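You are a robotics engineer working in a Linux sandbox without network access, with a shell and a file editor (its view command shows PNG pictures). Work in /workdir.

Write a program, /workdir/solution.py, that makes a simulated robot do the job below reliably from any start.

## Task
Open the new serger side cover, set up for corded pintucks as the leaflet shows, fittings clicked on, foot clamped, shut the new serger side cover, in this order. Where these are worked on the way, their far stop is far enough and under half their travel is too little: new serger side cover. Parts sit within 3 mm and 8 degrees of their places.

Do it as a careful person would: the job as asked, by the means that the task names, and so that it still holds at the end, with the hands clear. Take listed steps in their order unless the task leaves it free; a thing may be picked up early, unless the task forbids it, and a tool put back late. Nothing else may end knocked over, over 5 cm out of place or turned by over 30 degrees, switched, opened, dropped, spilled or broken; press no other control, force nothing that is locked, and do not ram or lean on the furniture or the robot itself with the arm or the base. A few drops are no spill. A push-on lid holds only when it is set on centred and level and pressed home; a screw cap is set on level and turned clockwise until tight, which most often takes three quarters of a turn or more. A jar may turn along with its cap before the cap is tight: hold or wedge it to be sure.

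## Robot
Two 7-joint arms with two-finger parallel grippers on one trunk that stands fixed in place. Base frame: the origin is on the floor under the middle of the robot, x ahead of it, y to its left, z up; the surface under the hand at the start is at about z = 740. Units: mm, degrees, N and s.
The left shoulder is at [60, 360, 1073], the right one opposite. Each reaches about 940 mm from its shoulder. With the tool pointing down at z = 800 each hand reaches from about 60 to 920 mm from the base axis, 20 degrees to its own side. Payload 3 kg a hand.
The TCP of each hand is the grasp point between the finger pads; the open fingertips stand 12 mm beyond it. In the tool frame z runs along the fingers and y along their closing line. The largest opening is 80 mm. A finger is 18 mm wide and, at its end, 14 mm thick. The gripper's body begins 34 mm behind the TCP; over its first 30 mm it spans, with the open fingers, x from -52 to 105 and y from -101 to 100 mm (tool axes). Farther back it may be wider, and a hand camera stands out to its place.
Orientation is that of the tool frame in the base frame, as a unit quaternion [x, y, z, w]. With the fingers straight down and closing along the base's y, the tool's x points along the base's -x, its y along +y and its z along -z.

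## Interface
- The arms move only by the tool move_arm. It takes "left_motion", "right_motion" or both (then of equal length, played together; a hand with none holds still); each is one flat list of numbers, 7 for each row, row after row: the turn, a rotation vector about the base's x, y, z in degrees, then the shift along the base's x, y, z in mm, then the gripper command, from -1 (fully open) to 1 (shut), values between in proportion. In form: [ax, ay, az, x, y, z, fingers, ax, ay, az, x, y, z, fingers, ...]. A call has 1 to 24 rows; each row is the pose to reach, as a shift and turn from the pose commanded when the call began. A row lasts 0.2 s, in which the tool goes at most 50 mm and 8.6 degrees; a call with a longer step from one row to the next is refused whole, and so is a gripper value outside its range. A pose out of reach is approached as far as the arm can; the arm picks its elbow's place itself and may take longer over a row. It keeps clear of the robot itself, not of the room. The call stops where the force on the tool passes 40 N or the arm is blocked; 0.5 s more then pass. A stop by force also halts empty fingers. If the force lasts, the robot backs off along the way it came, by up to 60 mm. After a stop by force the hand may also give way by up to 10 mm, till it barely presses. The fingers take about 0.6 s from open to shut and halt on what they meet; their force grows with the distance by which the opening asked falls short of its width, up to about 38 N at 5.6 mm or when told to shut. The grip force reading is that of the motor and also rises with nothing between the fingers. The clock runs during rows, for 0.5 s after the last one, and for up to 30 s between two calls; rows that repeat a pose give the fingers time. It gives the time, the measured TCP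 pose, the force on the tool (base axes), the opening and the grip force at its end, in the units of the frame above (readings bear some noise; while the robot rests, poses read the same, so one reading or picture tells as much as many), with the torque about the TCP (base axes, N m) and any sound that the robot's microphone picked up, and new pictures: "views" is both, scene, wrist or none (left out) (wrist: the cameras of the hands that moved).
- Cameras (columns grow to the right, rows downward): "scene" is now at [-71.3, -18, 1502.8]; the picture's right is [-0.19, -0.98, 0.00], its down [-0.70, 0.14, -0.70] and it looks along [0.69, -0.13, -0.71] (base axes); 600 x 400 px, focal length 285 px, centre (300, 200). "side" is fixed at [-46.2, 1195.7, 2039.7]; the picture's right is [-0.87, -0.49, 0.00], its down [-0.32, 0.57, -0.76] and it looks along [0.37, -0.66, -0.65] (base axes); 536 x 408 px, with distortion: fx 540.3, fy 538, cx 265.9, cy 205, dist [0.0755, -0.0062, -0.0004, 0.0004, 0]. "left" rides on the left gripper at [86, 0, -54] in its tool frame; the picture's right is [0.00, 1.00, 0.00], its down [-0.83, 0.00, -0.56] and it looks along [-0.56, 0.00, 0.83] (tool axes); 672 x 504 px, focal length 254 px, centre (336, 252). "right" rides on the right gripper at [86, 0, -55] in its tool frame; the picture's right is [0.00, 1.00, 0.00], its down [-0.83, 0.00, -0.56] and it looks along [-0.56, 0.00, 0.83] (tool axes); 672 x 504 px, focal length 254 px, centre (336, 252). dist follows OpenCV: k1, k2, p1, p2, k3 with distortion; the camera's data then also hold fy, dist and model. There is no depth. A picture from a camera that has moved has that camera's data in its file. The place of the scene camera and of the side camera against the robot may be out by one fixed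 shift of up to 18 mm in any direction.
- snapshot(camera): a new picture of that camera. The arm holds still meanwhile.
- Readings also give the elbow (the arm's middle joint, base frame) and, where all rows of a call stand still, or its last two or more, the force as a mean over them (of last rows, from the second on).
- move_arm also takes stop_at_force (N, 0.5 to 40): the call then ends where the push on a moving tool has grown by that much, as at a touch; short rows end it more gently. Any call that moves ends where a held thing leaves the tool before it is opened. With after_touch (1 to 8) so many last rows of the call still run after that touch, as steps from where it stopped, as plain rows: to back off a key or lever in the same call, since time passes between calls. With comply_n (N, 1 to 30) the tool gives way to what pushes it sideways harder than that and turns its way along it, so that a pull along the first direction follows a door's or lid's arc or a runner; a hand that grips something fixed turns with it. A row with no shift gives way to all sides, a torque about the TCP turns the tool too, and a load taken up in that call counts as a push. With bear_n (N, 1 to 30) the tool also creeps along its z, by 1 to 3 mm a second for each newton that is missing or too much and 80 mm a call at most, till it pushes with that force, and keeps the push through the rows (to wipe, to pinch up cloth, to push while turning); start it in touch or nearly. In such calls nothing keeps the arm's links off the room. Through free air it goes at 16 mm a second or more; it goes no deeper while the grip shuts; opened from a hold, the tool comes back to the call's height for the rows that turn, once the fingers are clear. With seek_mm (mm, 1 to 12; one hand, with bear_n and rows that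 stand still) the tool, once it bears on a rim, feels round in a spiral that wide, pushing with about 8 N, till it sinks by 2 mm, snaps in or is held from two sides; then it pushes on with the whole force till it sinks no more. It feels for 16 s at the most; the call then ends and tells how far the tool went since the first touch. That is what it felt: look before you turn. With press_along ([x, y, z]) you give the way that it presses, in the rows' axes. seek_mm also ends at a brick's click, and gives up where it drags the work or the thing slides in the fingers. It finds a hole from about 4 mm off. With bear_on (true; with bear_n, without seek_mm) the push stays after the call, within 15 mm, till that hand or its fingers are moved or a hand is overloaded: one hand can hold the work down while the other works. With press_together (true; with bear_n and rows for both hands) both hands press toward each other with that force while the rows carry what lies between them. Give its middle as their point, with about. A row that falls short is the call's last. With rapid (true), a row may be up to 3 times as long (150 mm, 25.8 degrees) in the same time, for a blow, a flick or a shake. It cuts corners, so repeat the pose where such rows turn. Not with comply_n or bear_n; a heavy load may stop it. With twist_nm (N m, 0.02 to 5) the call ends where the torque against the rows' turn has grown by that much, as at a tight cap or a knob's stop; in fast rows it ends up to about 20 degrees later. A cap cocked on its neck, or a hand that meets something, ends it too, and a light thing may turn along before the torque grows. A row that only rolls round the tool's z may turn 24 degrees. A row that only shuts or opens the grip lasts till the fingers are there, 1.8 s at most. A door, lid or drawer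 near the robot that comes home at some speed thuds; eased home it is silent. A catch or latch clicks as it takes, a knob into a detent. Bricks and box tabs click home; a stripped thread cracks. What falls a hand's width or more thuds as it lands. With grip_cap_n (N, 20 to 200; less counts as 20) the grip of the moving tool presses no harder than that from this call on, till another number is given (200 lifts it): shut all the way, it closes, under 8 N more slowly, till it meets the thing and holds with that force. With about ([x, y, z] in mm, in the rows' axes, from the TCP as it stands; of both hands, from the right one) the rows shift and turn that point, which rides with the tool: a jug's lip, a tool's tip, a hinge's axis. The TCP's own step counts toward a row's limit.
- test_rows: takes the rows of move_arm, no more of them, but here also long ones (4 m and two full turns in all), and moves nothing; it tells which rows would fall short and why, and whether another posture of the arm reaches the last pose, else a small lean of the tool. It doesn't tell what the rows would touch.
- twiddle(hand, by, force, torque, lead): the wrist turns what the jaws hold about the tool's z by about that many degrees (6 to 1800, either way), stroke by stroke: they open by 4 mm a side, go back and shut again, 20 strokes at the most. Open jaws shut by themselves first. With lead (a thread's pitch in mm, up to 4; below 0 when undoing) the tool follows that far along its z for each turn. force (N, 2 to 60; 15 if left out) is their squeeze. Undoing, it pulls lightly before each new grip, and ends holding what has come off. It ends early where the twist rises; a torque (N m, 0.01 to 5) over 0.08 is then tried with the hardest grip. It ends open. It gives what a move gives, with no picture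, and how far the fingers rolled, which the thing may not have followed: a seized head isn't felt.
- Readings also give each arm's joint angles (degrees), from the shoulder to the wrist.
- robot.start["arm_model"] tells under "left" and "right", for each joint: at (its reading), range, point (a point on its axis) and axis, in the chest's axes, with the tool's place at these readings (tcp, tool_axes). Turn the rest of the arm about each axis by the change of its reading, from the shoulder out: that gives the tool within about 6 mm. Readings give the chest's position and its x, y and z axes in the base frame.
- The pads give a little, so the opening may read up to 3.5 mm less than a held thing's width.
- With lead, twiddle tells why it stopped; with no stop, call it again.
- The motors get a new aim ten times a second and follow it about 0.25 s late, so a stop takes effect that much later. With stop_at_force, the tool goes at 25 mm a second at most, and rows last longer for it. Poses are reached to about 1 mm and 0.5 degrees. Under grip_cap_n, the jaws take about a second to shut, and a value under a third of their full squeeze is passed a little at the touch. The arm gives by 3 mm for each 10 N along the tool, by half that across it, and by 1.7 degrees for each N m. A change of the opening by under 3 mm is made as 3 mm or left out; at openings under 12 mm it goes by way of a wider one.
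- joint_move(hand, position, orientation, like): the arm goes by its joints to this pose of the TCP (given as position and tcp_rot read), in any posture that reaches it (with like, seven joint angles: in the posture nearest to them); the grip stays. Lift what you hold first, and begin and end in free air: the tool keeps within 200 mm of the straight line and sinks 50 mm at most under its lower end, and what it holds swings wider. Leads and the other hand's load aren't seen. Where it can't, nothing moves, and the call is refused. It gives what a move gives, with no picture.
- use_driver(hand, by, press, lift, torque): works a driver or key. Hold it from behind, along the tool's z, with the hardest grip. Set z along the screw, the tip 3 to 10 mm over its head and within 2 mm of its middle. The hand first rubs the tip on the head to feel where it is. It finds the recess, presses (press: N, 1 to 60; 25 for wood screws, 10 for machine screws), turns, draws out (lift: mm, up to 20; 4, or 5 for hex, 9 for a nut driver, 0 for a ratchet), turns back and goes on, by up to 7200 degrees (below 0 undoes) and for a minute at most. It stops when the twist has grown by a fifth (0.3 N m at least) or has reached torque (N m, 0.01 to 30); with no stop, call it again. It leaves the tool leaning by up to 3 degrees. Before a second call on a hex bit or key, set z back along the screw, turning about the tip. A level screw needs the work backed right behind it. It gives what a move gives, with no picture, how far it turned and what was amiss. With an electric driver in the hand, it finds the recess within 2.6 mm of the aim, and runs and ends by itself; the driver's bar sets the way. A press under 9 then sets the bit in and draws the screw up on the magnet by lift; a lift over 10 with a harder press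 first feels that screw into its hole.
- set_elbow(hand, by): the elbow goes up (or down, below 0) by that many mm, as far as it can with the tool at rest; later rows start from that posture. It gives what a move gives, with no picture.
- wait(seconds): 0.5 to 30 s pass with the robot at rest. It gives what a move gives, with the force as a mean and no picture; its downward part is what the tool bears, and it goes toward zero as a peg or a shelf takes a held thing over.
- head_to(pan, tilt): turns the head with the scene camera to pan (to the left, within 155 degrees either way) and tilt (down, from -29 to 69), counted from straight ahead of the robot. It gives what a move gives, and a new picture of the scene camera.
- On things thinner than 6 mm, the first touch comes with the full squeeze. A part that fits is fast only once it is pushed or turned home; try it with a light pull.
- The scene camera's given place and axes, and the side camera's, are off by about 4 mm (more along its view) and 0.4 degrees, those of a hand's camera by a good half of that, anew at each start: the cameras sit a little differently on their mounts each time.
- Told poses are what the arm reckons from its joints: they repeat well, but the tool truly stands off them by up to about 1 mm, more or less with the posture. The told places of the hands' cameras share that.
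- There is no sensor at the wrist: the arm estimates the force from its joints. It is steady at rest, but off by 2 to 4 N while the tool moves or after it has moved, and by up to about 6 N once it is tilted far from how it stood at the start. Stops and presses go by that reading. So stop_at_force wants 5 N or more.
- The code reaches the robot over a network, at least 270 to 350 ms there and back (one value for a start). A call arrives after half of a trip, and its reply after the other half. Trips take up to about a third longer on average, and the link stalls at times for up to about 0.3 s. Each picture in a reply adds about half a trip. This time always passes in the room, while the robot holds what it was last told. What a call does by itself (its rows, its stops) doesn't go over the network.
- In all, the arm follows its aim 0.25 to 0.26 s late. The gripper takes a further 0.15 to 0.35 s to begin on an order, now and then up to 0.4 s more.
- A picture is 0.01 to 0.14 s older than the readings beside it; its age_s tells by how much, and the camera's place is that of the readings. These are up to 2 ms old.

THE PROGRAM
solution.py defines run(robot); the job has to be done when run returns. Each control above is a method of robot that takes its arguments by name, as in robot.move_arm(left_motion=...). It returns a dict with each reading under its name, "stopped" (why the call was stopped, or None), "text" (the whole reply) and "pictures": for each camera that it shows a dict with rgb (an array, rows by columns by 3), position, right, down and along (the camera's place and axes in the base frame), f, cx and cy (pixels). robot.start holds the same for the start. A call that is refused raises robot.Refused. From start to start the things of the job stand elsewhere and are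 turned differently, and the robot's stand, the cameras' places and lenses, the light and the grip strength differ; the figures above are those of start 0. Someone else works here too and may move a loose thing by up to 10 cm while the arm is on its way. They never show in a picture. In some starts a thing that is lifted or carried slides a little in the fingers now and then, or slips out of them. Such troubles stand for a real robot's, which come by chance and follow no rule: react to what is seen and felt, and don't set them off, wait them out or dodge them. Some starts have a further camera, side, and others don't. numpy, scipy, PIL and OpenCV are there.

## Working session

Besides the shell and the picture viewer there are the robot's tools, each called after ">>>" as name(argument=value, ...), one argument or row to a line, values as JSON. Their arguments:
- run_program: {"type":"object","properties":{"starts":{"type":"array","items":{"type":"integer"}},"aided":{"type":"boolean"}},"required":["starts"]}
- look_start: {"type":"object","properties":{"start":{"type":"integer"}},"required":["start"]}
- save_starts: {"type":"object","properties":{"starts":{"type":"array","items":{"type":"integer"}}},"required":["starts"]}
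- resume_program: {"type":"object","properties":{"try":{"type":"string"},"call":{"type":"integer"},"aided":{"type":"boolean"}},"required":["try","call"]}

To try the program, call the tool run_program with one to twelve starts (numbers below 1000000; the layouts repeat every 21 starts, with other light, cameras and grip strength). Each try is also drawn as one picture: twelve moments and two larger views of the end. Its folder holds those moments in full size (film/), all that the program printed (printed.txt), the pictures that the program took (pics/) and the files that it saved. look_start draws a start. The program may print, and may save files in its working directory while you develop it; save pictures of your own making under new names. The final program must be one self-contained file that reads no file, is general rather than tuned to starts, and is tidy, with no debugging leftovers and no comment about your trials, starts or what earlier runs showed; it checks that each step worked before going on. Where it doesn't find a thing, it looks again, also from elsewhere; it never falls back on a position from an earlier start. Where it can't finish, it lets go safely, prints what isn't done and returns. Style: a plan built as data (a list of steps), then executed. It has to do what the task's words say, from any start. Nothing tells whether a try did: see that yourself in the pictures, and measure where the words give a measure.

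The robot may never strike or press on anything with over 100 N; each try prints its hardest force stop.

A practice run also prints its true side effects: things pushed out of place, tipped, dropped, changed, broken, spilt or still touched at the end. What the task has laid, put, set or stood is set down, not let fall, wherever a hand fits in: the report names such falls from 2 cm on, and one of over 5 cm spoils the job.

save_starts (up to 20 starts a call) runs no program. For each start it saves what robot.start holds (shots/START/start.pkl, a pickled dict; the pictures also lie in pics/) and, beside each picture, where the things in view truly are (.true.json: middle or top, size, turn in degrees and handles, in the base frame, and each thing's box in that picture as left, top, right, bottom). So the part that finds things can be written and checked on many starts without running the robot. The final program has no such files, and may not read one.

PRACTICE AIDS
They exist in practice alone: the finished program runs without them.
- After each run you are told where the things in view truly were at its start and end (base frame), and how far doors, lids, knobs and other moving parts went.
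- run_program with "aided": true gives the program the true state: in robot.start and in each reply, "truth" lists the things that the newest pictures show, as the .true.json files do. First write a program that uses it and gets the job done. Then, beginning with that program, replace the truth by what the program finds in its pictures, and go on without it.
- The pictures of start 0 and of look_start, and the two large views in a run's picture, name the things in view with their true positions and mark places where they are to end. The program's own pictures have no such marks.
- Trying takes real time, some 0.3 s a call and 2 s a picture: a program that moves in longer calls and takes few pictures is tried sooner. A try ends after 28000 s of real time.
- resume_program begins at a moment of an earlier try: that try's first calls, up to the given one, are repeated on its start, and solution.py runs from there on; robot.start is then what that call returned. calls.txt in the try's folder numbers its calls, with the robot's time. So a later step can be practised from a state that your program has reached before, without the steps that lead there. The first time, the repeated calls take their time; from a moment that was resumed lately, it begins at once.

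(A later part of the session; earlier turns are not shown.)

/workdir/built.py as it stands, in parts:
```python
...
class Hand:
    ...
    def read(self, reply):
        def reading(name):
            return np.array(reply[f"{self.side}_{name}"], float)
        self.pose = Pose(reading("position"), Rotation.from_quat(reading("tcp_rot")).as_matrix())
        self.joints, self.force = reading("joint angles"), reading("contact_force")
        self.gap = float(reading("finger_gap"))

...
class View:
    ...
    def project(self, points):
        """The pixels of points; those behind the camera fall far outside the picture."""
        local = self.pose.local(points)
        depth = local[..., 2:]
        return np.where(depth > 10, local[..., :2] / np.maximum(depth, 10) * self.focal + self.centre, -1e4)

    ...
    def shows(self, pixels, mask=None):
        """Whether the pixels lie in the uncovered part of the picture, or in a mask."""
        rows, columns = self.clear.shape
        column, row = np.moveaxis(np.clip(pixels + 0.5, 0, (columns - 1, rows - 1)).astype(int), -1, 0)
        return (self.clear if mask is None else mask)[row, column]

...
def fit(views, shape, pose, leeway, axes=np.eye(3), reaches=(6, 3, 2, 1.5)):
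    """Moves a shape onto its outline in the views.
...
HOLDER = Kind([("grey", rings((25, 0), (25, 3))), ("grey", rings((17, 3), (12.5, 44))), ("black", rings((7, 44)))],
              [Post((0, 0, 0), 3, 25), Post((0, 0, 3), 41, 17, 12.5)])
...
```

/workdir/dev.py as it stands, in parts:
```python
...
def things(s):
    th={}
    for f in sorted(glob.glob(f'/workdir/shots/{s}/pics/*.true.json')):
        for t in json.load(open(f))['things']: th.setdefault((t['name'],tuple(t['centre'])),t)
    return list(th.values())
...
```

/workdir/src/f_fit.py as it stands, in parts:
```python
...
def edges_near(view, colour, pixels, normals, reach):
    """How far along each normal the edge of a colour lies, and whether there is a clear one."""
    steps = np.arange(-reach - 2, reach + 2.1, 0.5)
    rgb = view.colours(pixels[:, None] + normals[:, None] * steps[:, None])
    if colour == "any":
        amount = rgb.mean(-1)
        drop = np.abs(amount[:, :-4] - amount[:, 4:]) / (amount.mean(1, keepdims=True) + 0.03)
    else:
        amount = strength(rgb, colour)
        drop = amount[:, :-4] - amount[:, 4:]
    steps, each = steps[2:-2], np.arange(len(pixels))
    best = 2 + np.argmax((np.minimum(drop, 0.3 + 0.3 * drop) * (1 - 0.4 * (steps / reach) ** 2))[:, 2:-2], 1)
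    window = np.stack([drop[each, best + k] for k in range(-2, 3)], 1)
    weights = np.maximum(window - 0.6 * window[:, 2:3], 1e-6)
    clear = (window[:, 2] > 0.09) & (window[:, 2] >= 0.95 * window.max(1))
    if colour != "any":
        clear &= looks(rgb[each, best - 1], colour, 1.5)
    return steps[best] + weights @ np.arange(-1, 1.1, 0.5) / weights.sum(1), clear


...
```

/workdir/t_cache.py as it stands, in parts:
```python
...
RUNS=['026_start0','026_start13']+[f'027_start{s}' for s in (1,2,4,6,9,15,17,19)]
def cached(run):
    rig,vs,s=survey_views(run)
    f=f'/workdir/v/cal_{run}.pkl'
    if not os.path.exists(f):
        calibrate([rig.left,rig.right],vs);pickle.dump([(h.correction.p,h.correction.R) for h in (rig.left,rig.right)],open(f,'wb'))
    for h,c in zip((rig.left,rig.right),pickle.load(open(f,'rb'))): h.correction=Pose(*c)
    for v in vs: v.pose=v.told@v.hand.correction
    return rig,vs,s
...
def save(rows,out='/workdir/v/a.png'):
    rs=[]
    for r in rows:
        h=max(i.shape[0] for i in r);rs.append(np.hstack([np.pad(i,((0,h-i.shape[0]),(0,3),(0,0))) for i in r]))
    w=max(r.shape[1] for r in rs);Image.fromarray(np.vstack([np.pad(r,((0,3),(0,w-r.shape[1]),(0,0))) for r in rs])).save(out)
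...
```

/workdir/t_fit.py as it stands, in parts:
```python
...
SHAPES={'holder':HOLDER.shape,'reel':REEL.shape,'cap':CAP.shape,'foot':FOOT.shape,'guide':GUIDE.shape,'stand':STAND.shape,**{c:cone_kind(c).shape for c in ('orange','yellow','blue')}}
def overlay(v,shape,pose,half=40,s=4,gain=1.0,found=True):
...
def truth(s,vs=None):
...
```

```bash
cd /workdir && cat src/g_parts.py src/h_bench.py
```

```text
# ---------------------------------------------------------------- the serger and its parts

BED, DECK, PIN_TOP, MAST_TOP = 855.0, 949.0, 1010.0, 1144.0
PINS = [(153.0, -186.7), (153.0, -258.8), (147.7, -335.0), (54.7, -339.8)]
MAST = (98.0, -278.8)
HINGE, COVER_TRAVEL = vec(0, 0, 758), 55.0
LEVER_PIVOT, LEVER_TRAVEL = vec(0.3, 36, 912), 50.0
SERGER_BODY = {
    "bed": Block((-130, -184, TABLE), (126, -58, BED)),
    "pillar": Block((-38, -308, TABLE), (173, -183, DECK)),
    "door handle": Block((-46, -300, 866), (-36, -284, 902)),
    "head": Block((-34, -308, 920), (75, 31, 1016), 38),
    "thread guides": Block((70, -308, 940), (83, -120, 998)),
    "face": Block((-34, -58, 903), (74, 31, 975), 6),
    "take-up": Block((-42, -56, 908), (-30, -24, 1005), 3),
    "needle housing": Block((-39, -80, 922), (-15, -59, 950)),
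    "needle": Block((-38, -80, 880), (25, -60, 925)),
    "slider": Block((-42, -126, 950), (-30, -102, 968)),
    "selector": Block((-44, -262, 955), (-30, -240, 975)),
    "dial": Block((-30, -329, 940), (14, -305, 984)),
    "feed lever": Block((-33, -331, 802), (1, -305, 815)),
    "handwheel": Block((50, -332, 786), (118, -305, 854)),
    "deck": Block((21, -364, 893), (191, -149, DECK)),
    "lever": Block((-30, 28, 886), (8, 44, 921)),
    "mast": Post((*MAST, DECK), MAST_TOP - DECK, 6.5),
    **{f"pin {k}": Post((*pin, DECK), PIN_TOP - DECK, 6.5, 3) for k, pin in enumerate(PINS)}}
COVER_BODY = {
    "cover wall": Block((-125, -8, -6), (126, 2, 96)),
    "cover top": Block((-129, -58, 88), (126, 2, 96)),
    "cover front": Block((-122, -58, 0), (-80, 0, 96)),
    "cover back": Block((116, -58, 0), (126, 0, 96)),
    "cover handle": Block((-51, 0, 79), (-9, 9, 87))}
BED_EDGES = [[(*a, BED), (*b, BED)] for a, b in [
    ((-129.9, -62), (-129.9, -170)), ((-115, -183.8), (-40, -183.8)), ((-35.1, -92), (-35.1, -178)),
    ((-80, -87), (-40, -87)), ((-82.7, -60), (-82.7, -85))]]
COVER_EDGES = [[(-129.9, -15, 97), (-129.9, -52, 97)], [(-115, 1.3, 97), (-45, 1.3, 97)]]
DECK_EDGES = [[(*a, DECK), (*b, DECK)] for a, b in [
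    ((190.8, -165), (190.8, -345)), ((40, -364.3), (175, -364.3)), ((100, -148.7), (175, -148.7))]]
LABEL = ("red", corners((-31.2, -92, 948.5), (-31.2, -61, 972)))
UPRIGHTS = [("any", rings((6.3, DECK), (3, PIN_TOP)) + (*pin, 0)) for pin in PINS] + [
    ("any", rings((5, DECK), (5, 1108)) + (*MAST, 0)), ("any", rings((6.5, 1108), (6.5, MAST_TOP)) + (*MAST, 0))]
SERGER = Shape([LABEL, *UPRIGHTS], BED_EDGES + DECK_EDGES + list(np.add(COVER_EDGES, HINGE)))


class Kind:
    """A sort of part: how it looks, the room that it takes, and what it is found standing on.

    Its origin is in the middle of its underside. A round one looks the same from all sides.
    """

    def __init__(self, pieces, body, rests=(TABLE,), is_round=True):
        self.shape, self.body, self.rests, self.is_round = Shape(pieces), body, rests, is_round
        self.balls = np.vstack([solid.balls() for solid in body])
        self.leeway = (10, 10, 0, 0, 0, 0 if is_round else 15)

    def attitudes(self, height):
        return [level(0, 0, height, yaw) for yaw in range(0, 1 if self.is_round else 360, 30)]


def cone_kind(colour):
    return Kind([(colour, rings((26.3, 8), (17, 103))), (None, rings((12, 103), (12, 112))),
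                 ("black", rings((5, 112)))],
                [Post((0, 0, 0), 103, 27.5, 17), Post((0, 0, 103), 9, 12)])


HOLDER = Kind([("grey", rings((25, 0), (25, 3))), ("grey", rings((17, 3), (12.5, 44))), ("black", rings((7, 44)))],
              [Post((0, 0, 0), 3, 25), Post((0, 0, 3), 41, 17, 12.5)])
REEL = Kind([("purple", rings((19, 3), (19, 33))), ("any", rings((21, 33), (21, 36))), ("black", rings((7, 36)))],
            [Post((0, 0, 0), 36, 21)])
CAP = Kind([("red", rings((17, 0), (17, 3))), ("red", rings((10, 3), (10, 12)))],
           [Post((0, 0, 0), 3, 17), Post((0, 0, 3), 9, 10)])
FOOT = Kind([("any", np.vstack([corners((-9.3, -8, 0), (9.3, 16, 2.4)), corners((-9.3, -20.8, 5), (9.3, -20.8, 6.6))])),
             ("orange", corners((-8.5, 14.2, 4.9), (8.5, 20.1, 4.9)))],
            [Block((-9.3, -21, 0), (9.3, 21, 8))], (760.0, TABLE, BED), False)
GUIDE = Kind([("orange", np.vstack([corners((-5, -5.7, 2), (15, 5.7, 2)), corners((-1, -5.7, 5.4), (8.5, 5.7, 5.4))])),
              ("orange", corners((-15, -6, 0), (15, 6, 2))),
              ("orange", rings((4.9, -4.3), (4.9, 4.3))[:, (0, 2, 1)] + (4, 0, 10.3))],
             [Block((-15, -6, 0), (15, 6, 3)), Block((-1, -5, 3), (9, 5, 15))], (756.0, TABLE, BED), False)
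BAR = Kind([("any", rings((3, 56), (3, 170))), ("any", corners((-88, -7, 170), (170, 7, 177)))],
           [Post((0, 0, 0), 169, 3), Block((-89, -8, 168), (171, 21, 179))], is_round=False)
STAND = Kind([("wood", corners((-36, -35, 10), (45, 35, 10))), ("any", corners((-41, -40, 0), (50, 40, 10))),
              (None, rings((12, 10), (12, 65)))],
             [Block((-41, -40, 0), (50, 40, 10)), Post((0, 0, 10), 55, 12)], is_round=False)


class Part:
    def __init__(self, name, kind):
        self.name, self.kind, self.pose, self.loose = name, kind, None, True

    def solids(self):
        return [solid.moved(self.pose) for solid in self.kind.body]


# ---------------------------------------------------------------- what stands where

REACH = (vec(150, -1100), vec(1150, 900))
SURE = 0.55


def around(centre, radius, spacing):
    places = grid(centre[:2] - radius, centre[:2] + radius, spacing).reshape(-1, 3)
    return places[np.linalg.norm((places - centre)[:, :2], axis=1) <= radius]


def crossings(found):
    """The points in the room that matched pixels show."""
    points = [np.empty((0, 3))]
    for a, here, b, there in found:
        rays_a, rays_b = a.rays(here), b.rays(there)
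        across = np.cross(rays_a, rays_b)
        good = (np.abs(passing(a, here, b, there)) < 0.6) & (np.linalg.norm(across, axis=1) > 0.15)
        depths = np.sum(np.cross(b.pose.p - a.pose.p, rays_b) * across, 1) / (np.sum(across ** 2, 1) + 1e-9)
        points.append((a.pose.p + rays_a * depths[:, None])[good & (depths > 0)])
    return np.vstack(points)


class Bench:
    """The serger, its parts and all else on the table, as last seen."""

    def __init__(self):
        kinds = {"guide": GUIDE, "foot": FOOT, "reel": REEL, "cap": CAP, "bar": BAR, "stand": STAND,
                 **{f"holder {k}": HOLDER for k in (1, 2, 3)},
                 **{f"{colour} cone": cone_kind(colour) for colour in ("orange", "yellow", "blue")}}
        self.parts = {name: Part(name, kind) for name, kind in kinds.items()}
        self.serger, self.cover, self.clutter, self.table = None, 0.0, [], None

    def cover_frame(self, angle):
        return self.serger @ Pose(HINGE, turn(X, -angle))

    def solids(self, *without):
        """All that the arms must keep clear of, but for the named things."""
        solids = [solid.moved(self.serger) for name, solid in SERGER_BODY.items() if name not in without]
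        solids += [solid.moved(self.cover_frame(self.cover)) for name, solid in COVER_BODY.items()
                   if name not in without]
        for name, part in self.parts.items():
            if part.pose and name not in without:
                solids += part.solids()
        if "table" not in without:
            solids += [Block((*REACH[0], TABLE - 40), (*REACH[1], TABLE)), *self.clutter]
        return solids

    def find_serger(self, views):
        """From its red label, with its front turned any way toward the robot."""
        label, rough = Shape([LABEL]), Shape([LABEL], SERGER.edges)
        for place in likely(views, label, level(0, 0, 0), grid(*REACH, 5).reshape(-1, 3), 8):
            starts = [placed(turn(Z, yaw), place, label.middle) for yaw in range(-72, 73, 8)]
            fits = [fit(views, rough, pose, (10, 10, 0, 0, 0, 5), reaches=(10, 6, 3)) for pose in starts]
            pose, shares = fit(views, SERGER, max(fits, key=lambda pair: support(pair[1]))[0], (5, 5, 0, 0, 0, 2))
            if support(shares) > SURE:
                self.serger = pose
                return

    def find(self, part, views, places):
        """Looks for a part over the places, where no other one is known to be. True if it is there."""
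        kind = part.kind
        if kind is BAR:
            return self.find_bar(views, places)
        others = [other.pose.p for other in self.parts.values() if other.pose and other is not part]
        for height in kind.rests:
            for score, pose in search(views, kind.shape, kind.attitudes(height), places, kind.leeway):
                if score > SURE and all(np.linalg.norm(pose.p - other) > 20 for other in others):
                    part.pose = pose
                    return True
        return False

    def find_bar(self, views, places):
        """The bar is in the wooden stand that it rises from, its long arm along one of the stand's edges."""
        fits = []
        for _, stand in search(views, STAND.shape, STAND.attitudes(TABLE)[:6], places, STAND.leeway, 10):
            for yaw in (0, 90, 180, 270):
                turned = placed(stand.R @ turn(Z, yaw), stand.at(STAND.shape.middle), STAND.shape.middle)
                pose, shares = fit(views, BAR.shape, turned.shifted(10 * Z), (5, 5, 0, 1, 1, 5), reaches=(8, 5, 3, 2))
                fits.append((support(shares), pose))
        score, pose = max(fits, key=lambda pair: pair[0], default=(0, None))
        if score > SURE:
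            self.parts["bar"].pose, self.parts["stand"].pose = pose, level(*pose.p[:2], TABLE, pose.yaw)
        return score > SURE

    def find_all(self, views):
        """Looks for whatever hasn't been found yet. Returns the names of what is still missing."""
        if self.serger is None:
            self.find_serger(views)
        if self.serger is None:
            return ["serger"]
        guide = self.parts["guide"]
        for part in self.parts.values():
            areas = [(self.serger.at((0, -200, 0)), radius, 5) for radius in (560, 800)]
            if part.kind is FOOT:
                areas = [(guide.pose.p, radius, 2.5) for radius in (80, 180) if guide.pose]
            if part.pose is None and part.kind is not STAND:
                any(self.find(part, views, around(*area)) for area in areas)
        return [name for name, part in self.parts.items() if part.pose is None]

    def map_clutter(self, views, found):
        """Maps what else stands on the table: by where no bare top is seen, and by matched pixels."""
        cells, known = grid(*REACH, 10), self.solids("table")
        levels = TABLE + np.arange(0, 230, 12.0)
        points = cells[:, :, None] + levels[:, None] * Z
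        bare, filled = np.zeros((2, *points.shape[:-1]))
        for view in views:
            free = np.uint8(view.clear)
            for solid in known:
                pixels = view.project(solid.corners())
                if pixels.min() > -5e3:
                    cv2.fillConvexPoly(free, cv2.convexHull(np.int32(pixels)), 0)
            rgb = view.raw / view.white
            plain = (rgb.min(-1) > 0.45) & (np.ptp(rgb, axis=-1) < 0.2 * rgb.max(-1))
            pixels = view.project(points)
            bare += view.shows(pixels, plain & (free > 0))
            filled += view.shows(pixels, ~plain & (free > 0))
        self.table = ndimage.binary_opening((bare[..., 0] >= 2) & (bare[..., 0] > 2 * filled[..., 0]), iterations=2)
        hidden = bare[..., 0] + filled[..., 0] < 2
        top = ndimage.binary_fill_holes(ndimage.binary_closing(self.table | hidden, iterations=4))
        stacked = np.cumprod((filled >= 2) & (filled > 2.5 * bare), -1).sum(-1) * ndimage.binary_erosion(top)
        heights = ndimage.grey_dilation(np.where(stacked > 3, TABLE + 12.0 * stacked, 0), 3)
        spots = crossings(found)
        spots = spots[(spots[:, 2] > TABLE + 25) & (spots[:, 2] < MAST_TOP) &
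                      ((spots[:, :2] > REACH[0]) & (spots[:, :2] < REACH[1])).all(1)]
        spots = spots[clearance(known, np.c_[spots, 0 * spots[:, 0]][:, None]) > 20]
        spots = spots[cKDTree(spots).query_ball_point(spots, 30, return_length=True) >= 6]
        printed = np.zeros_like(heights)
        np.maximum.at(printed, tuple(np.int32((spots[:, :2] - REACH[0]) / 10 + 0.5).T), spots[:, 2] + 25)
        disc = np.linalg.norm(grid((-3, -3), (3, 3), 1), axis=-1) < 3.3
        self.heights = np.maximum(heights, ndimage.grey_dilation(printed, footprint=disc))
        self.clutter = [Relief(cells, self.heights)]
```

```bash
cd /workdir; cat dev.py t_cache.py t_fit.py t_bench.py
```

```text
import sys,glob,pickle,json
sys.path.insert(0,'/workdir')
def source(): return ''.join(open(f).read() for f in sorted(glob.glob('/workdir/src/*.py')))
open('/workdir/built.py','w').write(source())
from built import *
class Fake:
    class Refused(Exception):pass
    def __init__(s,n): s.start=pickle.load(open(f'/workdir/shots/{n}/start.pkl','rb'))
def things(s):
    th={}
    for f in sorted(glob.glob(f'/workdir/shots/{s}/pics/*.true.json')):
        for t in json.load(open(f))['things']: th.setdefault((t['name'],tuple(t['centre'])),t)
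    return list(th.values())
def true_frame(s):
    p=[t for t in things(s) if 'side cover' in t['name']][0]['pivot'];return level(p[0],p[1],0,20)
import os
from PIL import Image
def picture(png):
    c=json.load(open(png[:-4]+'.json'));c['rgb']=np.array(Image.open(png).convert('RGB'));return c
def load_view(rig,png,gap=80,tool=None):
    h=rig.left if png.endswith('left.png') else rig.right
    c=picture(png);h.gap=gap
    cam=Pose(c['position'],Rotation.from_matrix(np.array([c[n] for n in ('right','down','along')]).T).as_matrix())
    h.pose=tool or cam@HAND_CAMERA.inverse()
    v=View(h,c);v.name=os.path.basename(png)[:-4];return v
def survey_views(run,n=12):
    s=int(run.split('start')[1]);rig=Rig(Fake(s%21))
    fs=sorted(glob.glob(f'/workdir/runs/{run}/pics/*_left.png')+glob.glob(f'/workdir/runs/{run}/pics/*_right.png'))[:n]
    P=pickle.load(open(f'/workdir/runs/{run}/poses.pkl','rb'))
    return rig,[load_view(rig,f,p[3],Pose(p[1],p[2])) for f,p in zip(fs[2:],P)],s%21
def show(c): return np.round(np.r_[c.p,rotation_vector(c.R)],2)
from dev import *
RUNS=['026_start0','026_start13']+[f'027_start{s}' for s in (1,2,4,6,9,15,17,19)]
def cached(run):
    rig,vs,s=survey_views(run)
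    f=f'/workdir/v/cal_{run}.pkl'
    if not os.path.exists(f):
        calibrate([rig.left,rig.right],vs);pickle.dump([(h.correction.p,h.correction.R) for h in (rig.left,rig.right)],open(f,'wb'))
    for h,c in zip((rig.left,rig.right),pickle.load(open(f,'rb'))): h.correction=Pose(*c)
    for v in vs: v.pose=v.told@v.hand.correction
    return rig,vs,s
def plane(vs,F,org,ex,ey,xr,yr,s):
    xs=np.arange(xr[0],xr[1],np.sign(xr[1]-xr[0])/s);ys=np.arange(yr[0],yr[1],np.sign(yr[1]-yr[0])/s)
    A,B=np.meshgrid(xs,ys);P=F.at(vec(*org)+A[...,None]*vec(*ex)+B[...,None]*vec(*ey));out=[]
    for v in vs:
        px=v.project(P);c=v.colours(px).astype(np.float16);c[~v.shows(px)]=np.nan;out.append(c)
    return out
def gridded(im,xr,yr,s,grid=10,gain=200):
    im=np.ascontiguousarray(np.clip(np.nan_to_num(im)*gain,0,255).astype(np.uint8))
    gx=range(int(np.ceil(min(xr)/grid))*grid,int(max(xr))+1,grid);gy=range(int(np.ceil(min(yr)/grid))*grid,int(max(yr))+1,grid)
    for i,x in enumerate(gx):
        px=int(round(abs(x-xr[0])*s))
        if grid*s>=35 or i%2==0: cv2.putText(im,str(x),(px-10,10),0,0.33,(255,0,255),1)
        for y in gy: cv2.drawMarker(im,(px,int(round(abs(y-yr[0])*s))),(0,255,255),cv2.MARKER_CROSS,2)
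    for y in gy: cv2.putText(im,str(y),(0,int(abs(y-yr[0])*s)+4),0,0.33,(255,0,255),1)
    return im
def save(rows,out='/workdir/v/a.png'):
    rs=[]
    for r in rows:
        h=max(i.shape[0] for i in r);rs.append(np.hstack([np.pad(i,((0,h-i.shape[0]),(0,3),(0,0))) for i in r]))
    w=max(r.shape[1] for r in rs);Image.fromarray(np.vstack([np.pad(r,((0,3),(0,w-r.shape[1]),(0,0))) for r in rs])).save(out)
def med(ims):
    import warnings;warnings.simplefilter('ignore')
    h=ims[0].shape[0];out=[]
    for r in range(0,h,16):
        a=np.stack([i[r:r+16] for i in ims]).astype(np.float32);n=(~np.isnan(a)).sum(0);a=np.sort(a,0)
        out.append(np.take_along_axis(a,np.maximum((n-1)//2,0)[None],0)[0])
    return np.vstack(out)
if __name__=='__main__':
    fr=[];tp=[];bd=[]
    for run in RUNS:
        rig,vs,s=cached(run);F=true_frame(s);print(run,show(rig.left.correction),show(rig.right.correction))
        front=[v for v in vs if F.local(v.pose.p)[0]<-170]
        fr+=plane(front,F,(-34,0,0),(0,1,0),(0,0,1),(40,-320),(1000,840),3)
        tp+=plane(vs,F,(0,0,1016),(0,1,0),(1,0,0),(40,-320),(80,-30),3)[::2]
        bd+=plane(front,F,(0,0,854),(0,1,0),(1,0,0),(40,-320),(-20,-140),3)
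    save([[gridded(med(fr),(40,-320),(1000,840),3,gain=260)],[gridded(med(tp),(40,-320),(80,-30),3)],[gridded(med(bd),(40,-320),(-20,-140),3)]])
from t_cache import *
SHAPES={'holder':HOLDER.shape,'reel':REEL.shape,'cap':CAP.shape,'foot':FOOT.shape,'guide':GUIDE.shape,'stand':STAND.shape,**{c:cone_kind(c).shape for c in ('orange','yellow','blue')}}
def overlay(v,shape,pose,half=40,s=4,gain=1.0,found=True):
    c=v.project(pose.at(np.vstack([p for _,p in shape.pieces] or [shape.edges.reshape(-1,3)]))).mean(0).round().astype(int)
    M=np.array([[s,0,-(c[0]-half)*s],[0,s,-(c[1]-half)*s]],float)
    im=cv2.warpAffine(np.uint8(np.clip(v.raw/v.white*220*gain,0,255)),M,(2*half*s,2*half*s),flags=cv2.INTER_CUBIC)
    for col,spots,n in shape.outline(v,pose):
        px=v.project(pose.at(spots))
        if not len(px): continue
        off,clear=edges_near(v,col,px,n,2)
        for p,o,k in zip(px,off,clear):
            q=M@np.r_[p,1];cv2.circle(im,tuple(int(round(x)) for x in q),1 if s>3 else 0,(0,255,0) if k and abs(o)<1.2 else (255,0,255),-1)
    cv2.putText(im,getattr(v,'name',''),(2,10),0,0.35,(255,255,0))
    return im
KIND={'cone holder':'holder','cord reel':'reel','reel cap':'cap','corded tuck foot':'foot','pintuck guide':'guide'}
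def truth(s,vs=None):
    out=[]
    for t in things(s):
        if t['name'] in KIND: out.append((KIND[t['name']],level(*t['centre'][:2],t['foot_top_z'][0],t['yaw'])))
        if t['name']=='thread bar':
            B=level(*t['centre'][:2],740,t['yaw']+180);out.append(('stand',Pose(B.at((-40,-6.5,0)),B.R)))
        if t['name']=='serger cone':
            p=level(*t['centre'][:2],740)
            k=max(('orange','yellow','blue'),key=lambda c:sum(v.tinted(c,p.at((0,0,50))) for v in vs)) if vs else 'cone'
            out.append((k,p))
    return out
if __name__=='__main__':
    import time
    for run in RUNS:
        rig,vs,s=cached(run);line=[]
        for k,p in sorted(truth(s,vs),key=lambda t:t[0]):
            o=k in('foot','guide','stand')
            q,sh=fit(vs,SHAPES[k],p.shifted(vec(3,-3,0)),(10,10,0,0,0,10*o))
            d=q.p-p.p;line.append(f"{k[:3]}({d[0]:.1f},{d[1]:.1f}{f',{wrapped(q.yaw-p.yaw):.0f}' if o else ''}){support(sh)*100:.0f}")
        print(s,' '.join(line))
from t_fit import *
import time,built
ims=[]
for run in (RUNS if len(sys.argv)<2 else [r for r in RUNS if r.split('start')[1] in sys.argv[1:]]):
    rig,vs,s=cached(run);T=truth(s,vs);F=true_frame(s);t0=time.time()
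    b=Bench();miss=b.find_all(vs);t1=time.time()
    line=[]
    for n,p in b.parts.items():
        if p.pose is None: continue
        k='stand' if n=='bar' else n.split()[0];t=min((q for kk,q in T if kk==k),key=lambda q:np.linalg.norm(q.p-p.pose.p))
        sc=support(fit(vs,p.kind.shape,p.pose,(0,)*6,reaches=(1.5,))[1])
        line.append(f"{n[:3]} {np.linalg.norm((t.p-p.pose.p)[:2]):.1f}"+('' if p.kind.is_round else f"/{wrapped(t.yaw-p.pose.yaw):.0f}")+f" {sc*100:.0f}")
    b.map_clutter(vs,matches(vs))
    print(s,miss,np.round(F.local(b.serger.p)[:2],1),round(b.serger.yaw,2),', '.join(line),f'{t1-t0:.0f}s {time.time()-t1:.0f}s',flush=True)
    pickle.dump(b,open(f'v/bench_{s}.pkl','wb'))
    H=b.heights;im=cv2.applyColorMap(np.uint8(np.clip((H-740)*0.85,0,255)),cv2.COLORMAP_JET)[...,::-1].copy();im[H==0]=(0,0,0);im[(H==0)&(b.table>0)]=(90,90,90)
    im=cv2.resize(im,None,fx=3,fy=3,interpolation=cv2.INTER_NEAREST)
    for so in b.solids('table'):
        c=(so.corners()[:,:2]-REACH[0])*0.3+1;cv2.polylines(im,[cv2.convexHull(np.int32(c[:,::-1]))],True,(255,255,255))
    ims.append(np.ascontiguousarray(im[::-1,::-1]));cv2.putText(ims[-1],str(s),(5,290),0,0.6,(255,255,255))
save([ims[i:i+3] for i in range(0,len(ims),3)])
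```

```bash
cd /workdir && cat t_dbg.py; ls runs; ls shots; cat t_place.py; ls start0 start0/pics
```

```text
from t_fit import *
import built
for run in RUNS[:6]:
    rig,vs,s=cached(run);T=dict(truth(s,vs));line=[]
    for k in ('cap','blue','orange','reel'):
        q,_=fit(vs,SHAPES[k],T[k],HOLDER.leeway);st=[]
        for v in vs[5:]:
            for c,sp,n in list(SHAPES[k].outline(v,q))[:1]:
                px=v.project(q.at(sp));m=v.shows(px+2*n)&v.shows(px-2*n)
                if not m.any(): continue
                off,cl=edges_near(v,c,px[m],n[m],1.5)
                keep=built.looks;built.looks=lambda r,c,l=1:np.ones(r.shape[:-1],bool);off2,cl2=edges_near(v,c,px[m],n[m],1.5);built.looks=keep
                st+=list(zip(cl2,cl,cl&(abs(off)<1.2),np.where(cl,off,np.nan)))
        st=np.array(st,float);line.append(f"{k} {np.round(st[:,:3].mean(0),2)} off {np.nanmedian(st[:,3]):.2f}")
    print(s,' | '.join(line))
003_start0
004_start0
005_start0
006_start0
007_start0
008_start0
009_start0
010_start0
011_start0
012_start0
013_start0
014_start0
015_start0
016_start0
017_start0
018_start0
019_start0
020_start0
021_start0
022_start0
023_start0
024_start0
025_start0
026_start0
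026_start13
027_start1
027_start15
027_start17
027_start19
027_start2
027_start4
027_start6
027_start9
0
1
10
11
12
13
14
15
16
17
18
19
2
20
3
4
5
6
7
8
9
from dev import *
import sys,time
def ring(r,z,b,n=10): return np.array([((r-b)*np.cos(a),(r-b)*np.sin(a),z,b) for a in np.arange(n)*2*np.pi/n])
jobs=[]
def solids_at(F,stage,k):
    S=serger_solids(F,55)
    for j in range(3):
        if stage=='holder' and j<k or stage=='cone' and j>k: S[f'h{j}']=Post(F.at((*CONE_PINS[j],DECK)),44,17,12.5)
        if stage=='cone' and j<k or stage in('reel','cap'): S[f'c{j}']=Post(F.at((*CONE_PINS[j],DECK+3)),112,28.5,14.5)
    if stage=='cap': S['reel']=Post(F.at((*REEL_PIN,DECK)),36,21)
    S.pop(f'pin {k}')
    return list(S.values())
def search(rig,F,stage,k,hand,zt,zh,gap,tilts=range(-80,81,10)):
    S=solids_at(F,stage,k);pin=(CONE_PINS+[REEL_PIN])[k]
    own=hand.balls(gap);out=[]
    for tilt in tilts:
        cand=[]
        azs=np.arange(-180,180,5)
        P=[[Pose(F.at((*pin,z)),pointing(az,tilt)) for z in (zh,(zh+zt)/2,zt)] for az in azs]
        c=clearance(S,[[carried(own,p) for p in ps] for ps in P]).min(1)
        best=None
        for i in np.argsort(-c):
            if c[i]<0 or best and c[i]<best[0]: break
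            ps=P[i];sh=hand.chain.points[0]
            ok=True
            for p in ps[::2]:
                f=p.p-207*p.R[:,2];d=sh-f;a=d@p.R[:,2]
                if np.hypot(a,np.sqrt(d@d-a*a)-88)>716: ok=False
            if not ok: continue
            pre=Pose(sh+(ps[0].p-sh)*0.75+(0,0,120),ps[0].R)
            q=hand.chain.follow(hand.sweep(hand.pose,[pre,ps[0]],60,15)+ps,hand.joints)
            if q is None: continue
            cc=min(c[i],clearance(S,[hand.chain.balls(x) for x in q[-3:]]).min())
            if best is None or cc>best[0]: best=(cc,azs[i])
        if best and best[0]>0: out.append(f'{tilt}:({best[1]},{best[0]:.0f})')
    return ' '.join(out)
if __name__=='__main__':
  for s in map(int,sys.argv[1:]):
    rig=Rig(Fake(s));F=true_frame(s);print('== layout',s,F.p)
    for stage,k,zt,zh,gap in [('holder',0,990,1055,36),('holder',1,990,1055,36),('holder',2,990,1055,36),('cone',0,1045,1105,46),('cone',1,1045,1105,46),('cone',2,1045,1105,46),('reel',3,982,1047,52),('cap',3,998,1027,30)]:
        for hand in (rig.right,rig.left):
            if hand is rig.left and k>=2: continue
            print(stage,k,hand.side,search(rig,F,stage,k,hand,zt,zh,gap),flush=True)
start0:
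pics

start0/pics:
000_left.json
000_left.png
000_right.json
000_right.png
000_scene.json
000_scene.png
000_side.json
000_side.png
```

View /workdir/start0/pics/000_scene.png

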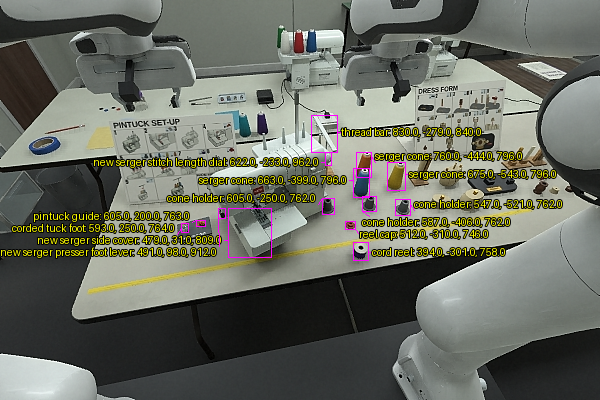

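```bash
cd /workdir && python -c "
from dev import *
for t in things(0): print(t)
"; ls runs/025_start0; cat runs/025_start0/printed.txt | tail -50
```

```text
{'name': 'new serger side cover', 'centre': [479.0, 31.0, 809.0], 'handles': [[487.0, 66.0, 841.0]], 'moves': 'turns', 'axis': [-0.94, -0.34, 0.0], 'pivot': [518.0, 70.0, 758.0], 'now': -0.0, 'shut_open': [0.0, 55.0], 'box': [172, 25, 304, 217]}
{'name': 'corded tuck foot', 'centre': [593.0, 250.0, 764.0], 'size': [19.0, 42.0, 8.0], 'yaw': -81.0, 'tilt': 0, 'foot_top_z': [760.0, 768.0], 'box': [363, 152, 374, 174]}
{'name': 'cone holder', 'centre': [605.0, -250.0, 762.0], 'size': [50.0, 50.0, 44.0], 'yaw': -110.0, 'tilt': 0, 'foot_top_z': [740.0, 784.0], 'box': [112, 153, 129, 163]}
{'name': 'serger cone', 'centre': [760.0, -444.0, 796.0], 'size': [55.0, 55.0, 112.0], 'yaw': -95.0, 'tilt': 0, 'foot_top_z': [740.0, 852.0], 'box': [24, 255, 36, 262]}
{'name': 'cone holder', 'centre': [587.0, -406.0, 762.0], 'size': [50.0, 50.0, 44.0], 'yaw': -95.0, 'tilt': 0, 'foot_top_z': [740.0, 784.0], 'box': [17, 144, 61, 169]}
{'name': 'serger cone', 'centre': [675.0, -543.0, 796.0], 'size': [55.0, 55.0, 112.0], 'yaw': -88.0, 'tilt': 0, 'foot_top_z': [740.0, 852.0], 'box': [0, 187, 22, 215]}
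{'name': 'cone holder', 'centre': [547.0, -521.0, 762.0], 'size': [50.0, 50.0, 44.0], 'yaw': -95.0, 'tilt': 0, 'foot_top_z': [740.0, 784.0]}
{'name': 'serger cone', 'centre': [663.0, -399.0, 796.0], 'size': [55.0, 55.0, 112.0], 'yaw': -106.0, 'tilt': 0, 'foot_top_z': [740.0, 852.0], 'box': [13, 182, 64, 210]}
{'name': 'cord reel', 'centre': [394.0, -301.0, 758.0], 'size': [42.0, 42.0, 36.0], 'yaw': -106.0, 'tilt': 0, 'foot_top_z': [740.0, 776.0], 'box': [0, 10, 51, 49]}
{'name': 'pintuck guide', 'centre': [605.0, 200.0, 763.0], 'size': [30.0, 12.0, 15.0], 'yaw': -81.0, 'tilt': 0, 'foot_top_z': [756.0, 771.0], 'box': [336, 164, 351, 173]}
{'name': 'reel cap', 'centre': [512.0, -310.0, 746.0], 'size': [34.0, 34.0, 12.0], 'yaw': -103.0, 'tilt': 0, 'foot_top_z': [740.0, 752.0], 'box': [61, 105, 83, 126]}
{'name': 'thread bar', 'centre': [830.0, -279.0, 840.0], 'size': [260.0, 27.0, 176.0], 'yaw': -177.0, 'tilt': 1, 'foot_top_z': [750.0, 929.0], 'box': [59, 268, 136, 349]}
{'name': 'new serger stitch length dial', 'centre': [622.0, -233.0, 962.0], 'handles': [[623.0, -237.0, 962.0]], 'moves': 'turns', 'axis': [-0.34, 0.94, 0.0], 'pivot': [618.0, -222.0, 962.0], 'now': 90.0, 'shut_open': [0.0, 180.0]}
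{'name': 'new serger hem selector', 'centre': [571.0, -182.0, 964.0], 'handles': [[570.0, -182.0, 964.0]], 'moves': 'slides', 'axis': [0.0, 0.0, 1.0], 'now': -0.0, 'shut_open': [0.0, 14.0], 'box': [40, 182, 58, 193]}
{'name': 'new serger presser foot lever', 'centre': [491.0, 98.0, 912.0], 'handles': [[484.0, 96.0, 911.0]], 'moves': 'turns', 'axis': [0.34, -0.94, 0.0], 'pivot': [506.0, 104.0, 912.0], 'now': 0.0, 'shut_open': [0.0, 50.0], 'box': [259, 101, 276, 130]}
{'name': 'new serger speed slider', 'centre': [526.0, -50.0, 959.0], 'handles': [[525.0, -50.0, 959.0]], 'moves': 'slides', 'axis': [0.34, -0.94, 0.0], 'now': 0.0, 'shut_open': [0.0, 20.0], 'box': [130, 144, 149, 155]}
calls.txt
film
film.png
pics
printed.txt
solution.py
open t 496.9 [99.1, -278.9, 1205.3] F [-1.5, -0.2, 1.5] gap 30.4 [] [('thread bar', [137.0, -287.2, 1199.0], 180.0, 0)]
off t 499.1 [72.5, -301.1, 1212.1] F [-1.3, -0.3, 0.9] gap 30.4 [] [('thread bar', [137.0, -287.2, 1199.0], 180.0, 0)]
before t 505.0 [73.4, -257.6, 1197.5] F [-2.7, -0.7, 0.6] gap 30.4 [] [('thread bar', [137.0, -287.2, 1199.0], 180.0, 0)]
grip t 509.9 [99.5, -279.6, 1190.1] F [-4.1, 1.5, -0.4] gap 5.3 [] [('thread bar', [137.0, -287.2, 1199.0], 180.0, 0)]
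turn 10 t 512.2 [99.7, -278.6, 1190.1] F [-2.0, 3.0, 2.4] gap 5.3 [] [('thread bar', [136.0, -266.6, 1200.0], -150.0, 0)]
turn 40 t 514.6 [99.8, -277.8, 1189.6] F [-1.9, 6.1, 1.8] gap 5.3 [] [('thread bar', [127.0, -250.5, 1200.0], -124.0, 0)]
turn 70 t 517.2 [99.4, -277.0, 1190.2] F [-2.0, 3.6, 3.2] gap 5.3 [] [('thread bar', [111.4, -240.6, 1200.0], -98.0, 0)]
turn 90 t 519.4 [98.7, -276.1, 1189.9] F [-3.2, 3.8, 0.6] gap 5.3 [] [('thread bar', [99.5, -238.4, 1200.0], -80.0, 0)]
 bar push 0 t 521.2 [98.7, -276.1, 1189.6] F [-1.3, 4.1, 5.0] gap 5.3 [] 
 bar push 1 t 522.7 [98.7, -276.1, 1189.4] F [-2.8, 4.3, 12.6] gap 5.3 [] 
 bar push 2 t 524.3 [98.5, -275.9, 1188.5] F [-1.6, 4.9, 15.7] gap 5.3 ['heard: snap'] 
off t 529.9 [84.2, -317.4, 1197.4] F [-1.3, 0.0, 0.6] gap 30.0 [] [('thread bar', [99.5, -238.4, 1198.0], -80.0, 0)]
```

```bash
cd /workdir && cat > t_dbg.py <<'EOF'
from t_fit import *
import built
rows=[]
for run in RUNS[:4]:
    rig,vs,s=cached(run);T=dict(truth(s,vs));r=[]
    for k,half,sc in (('cap',16,6),('blue',32,3),('reel',24,4)):
        q,_=fit(vs,SHAPES[k],T[k],HOLDER.leeway)
        near=sorted((v for v in vs if v.shows(v.project(q.p))),key=lambda v:np.linalg.norm(v.pose.p-q.p))[:2]
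        r+=[overlay(v,SHAPES[k],q,half,sc) for v in near]
    rows.append(r)
save(rows)
EOF
python t_dbg.py
```

```text
(no output)
```

View /workdir/v/a.png

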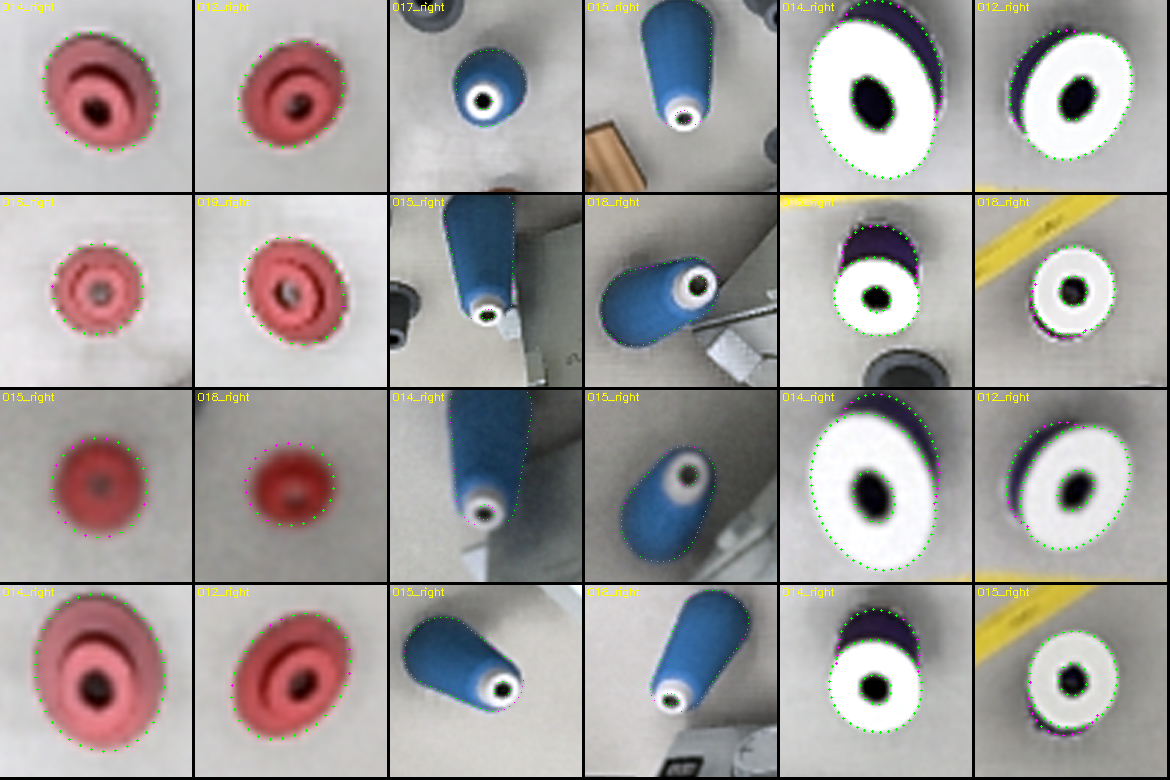

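```bash
cd /workdir && python - <<'EOF'
import re
p='src/f_fit.py';s=open(p).read()
old=s[s.index("    steps, each = steps[2:-2]"):s.index("    if colour != \"any\":\n        clear &=")]
new='''    steps, each = steps[2:-2], np.arange(len(pixels))
    peaks = np.where(drop >= ndimage.maximum_filter1d(drop, 3, axis=1), drop, 0)
    best = 2 + np.argmax((np.minimum(peaks, 0.3 + 0.3 * peaks) * (1 - 0.4 * (steps / reach) ** 2))[:, 2:-2], 1)
    window = np.stack([drop[each, best + k] for k in range(-2, 3)], 1)
    weights = np.maximum(window - 0.6 * window[:, 2:3], 1e-6)
    clear = peaks[each, best] > 0.09
'''
s=s.replace(old,new);open(p,'w').write(s)
EOF
python t_bench.py
```

```text
0 [] [ 0.2 -0.2] 19.94 gui 0.2/-3 100, foo 0.4/0 94, ree 0.6 92, cap 1.3 100, bar 9.1/1 83, sta 9.1/1 33, hol 0.6 100, hol 0.8 99, hol 1.3 86, ora 1.3 89, yel 1.2 93, blu 1.6 97 15s 2s
13 [] [-0.1  0.6] 20.04 gui 0.6/2 99, foo 0.7/-1 93, ree 0.5 88, cap 0.7 100, bar 3.1/-0 96, sta 3.1/-0 84, hol 0.6 99, hol 0.7 100, hol 0.9 98, ora 0.8 92, yel 0.5 93, blu 1.0 91 15s 2s
1 [] [-0.8  0.6] 20.07 gui 1.1/-180 99, foo 0.5/0 97, ree 1.2 87, cap 0.3 95, bar 1.6/0 88, sta 1.6/0 83, hol 1.4 98, hol 1.3 100, hol 0.8 93, ora 0.6 76, yel 0.6 88, blu 0.9 86 14s 2s
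2 ['foot'] [0.  0.4] 20.05 gui 1.0/0 100, ree 1.0 90, cap 0.4 100, bar 1.4/-0 92, sta 1.4/-0 93, hol 0.3 100, hol 0.3 98, hol 0.4 98, ora 0.6 92, yel 0.6 94, blu 1.3 80 20s 2s
4 [] [ 0.3 -1.2] 19.89 gui 1.1/0 100, foo 1.0/-0 98, ree 1.4 88, cap 2.6 100, bar 2.9/-1 90, sta 2.9/-1 89, hol 1.3 100, hol 1.6 99, hol 1.8 77, ora 2.5 91, yel 1.8 93, blu 1.3 93 15s 2s
6 [] [-1.   0.3] 20.01 gui 1.6/1 100, foo 1.6/0 99, ree 1.3 89, cap 1.4 98, bar 1.1/1 88, sta 1.1/1 66, hol 0.9 100, hol 1.8 99, hol 1.7 99, ora 1.6 95, yel 1.0 90, blu 0.6 83 15s 2s
9 [] [-0.5 -0.1] 19.98 gui 1.6/-4 100, foo 1.4/-1 92, ree 0.3 89, cap 0.3 100, bar 0.6/-0 85, sta 0.6/-0 80, hol 0.9 100, hol 0.3 99, hol 0.3 91, ora 1.4 83, yel 0.5 93, blu 1.1 81 14s 2s
15 [] [0.1 0.9] 19.97 gui 1.2/-2 100, foo 1.0/0 97, ree 0.8 89, cap 1.2 100, bar 0.6/-1 94, sta 0.6/-1 89, hol 0.8 100, hol 1.2 99, hol 0.6 98, ora 0.3 86, yel 0.8 93, blu 1.1 82 15s 2s
17 [] [ 0.3 -0.3] 19.92 gui 1.5/-5 100, foo 1.2/1 92, ree 1.1 85, cap 1.6 95, bar 1.2/0 86, sta 1.2/0 82, hol 1.3 100, hol 1.1 100, hol 1.0 99, ora 0.8 93, yel 1.0 88, blu 1.4 81 15s 2s
19 [] [ 0.3 -0.3] 20.03 gui 1.1/-0 99, foo 0.2/0 98, ree 1.2 83, cap 0.7 100, bar 0.3/0 90, sta 0.3/0 84, hol 1.3 100, hol 0.5 100, hol 1.2 96, ora 1.0 93, yel 1.8 98, blu 1.3 93 15s 2s
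```

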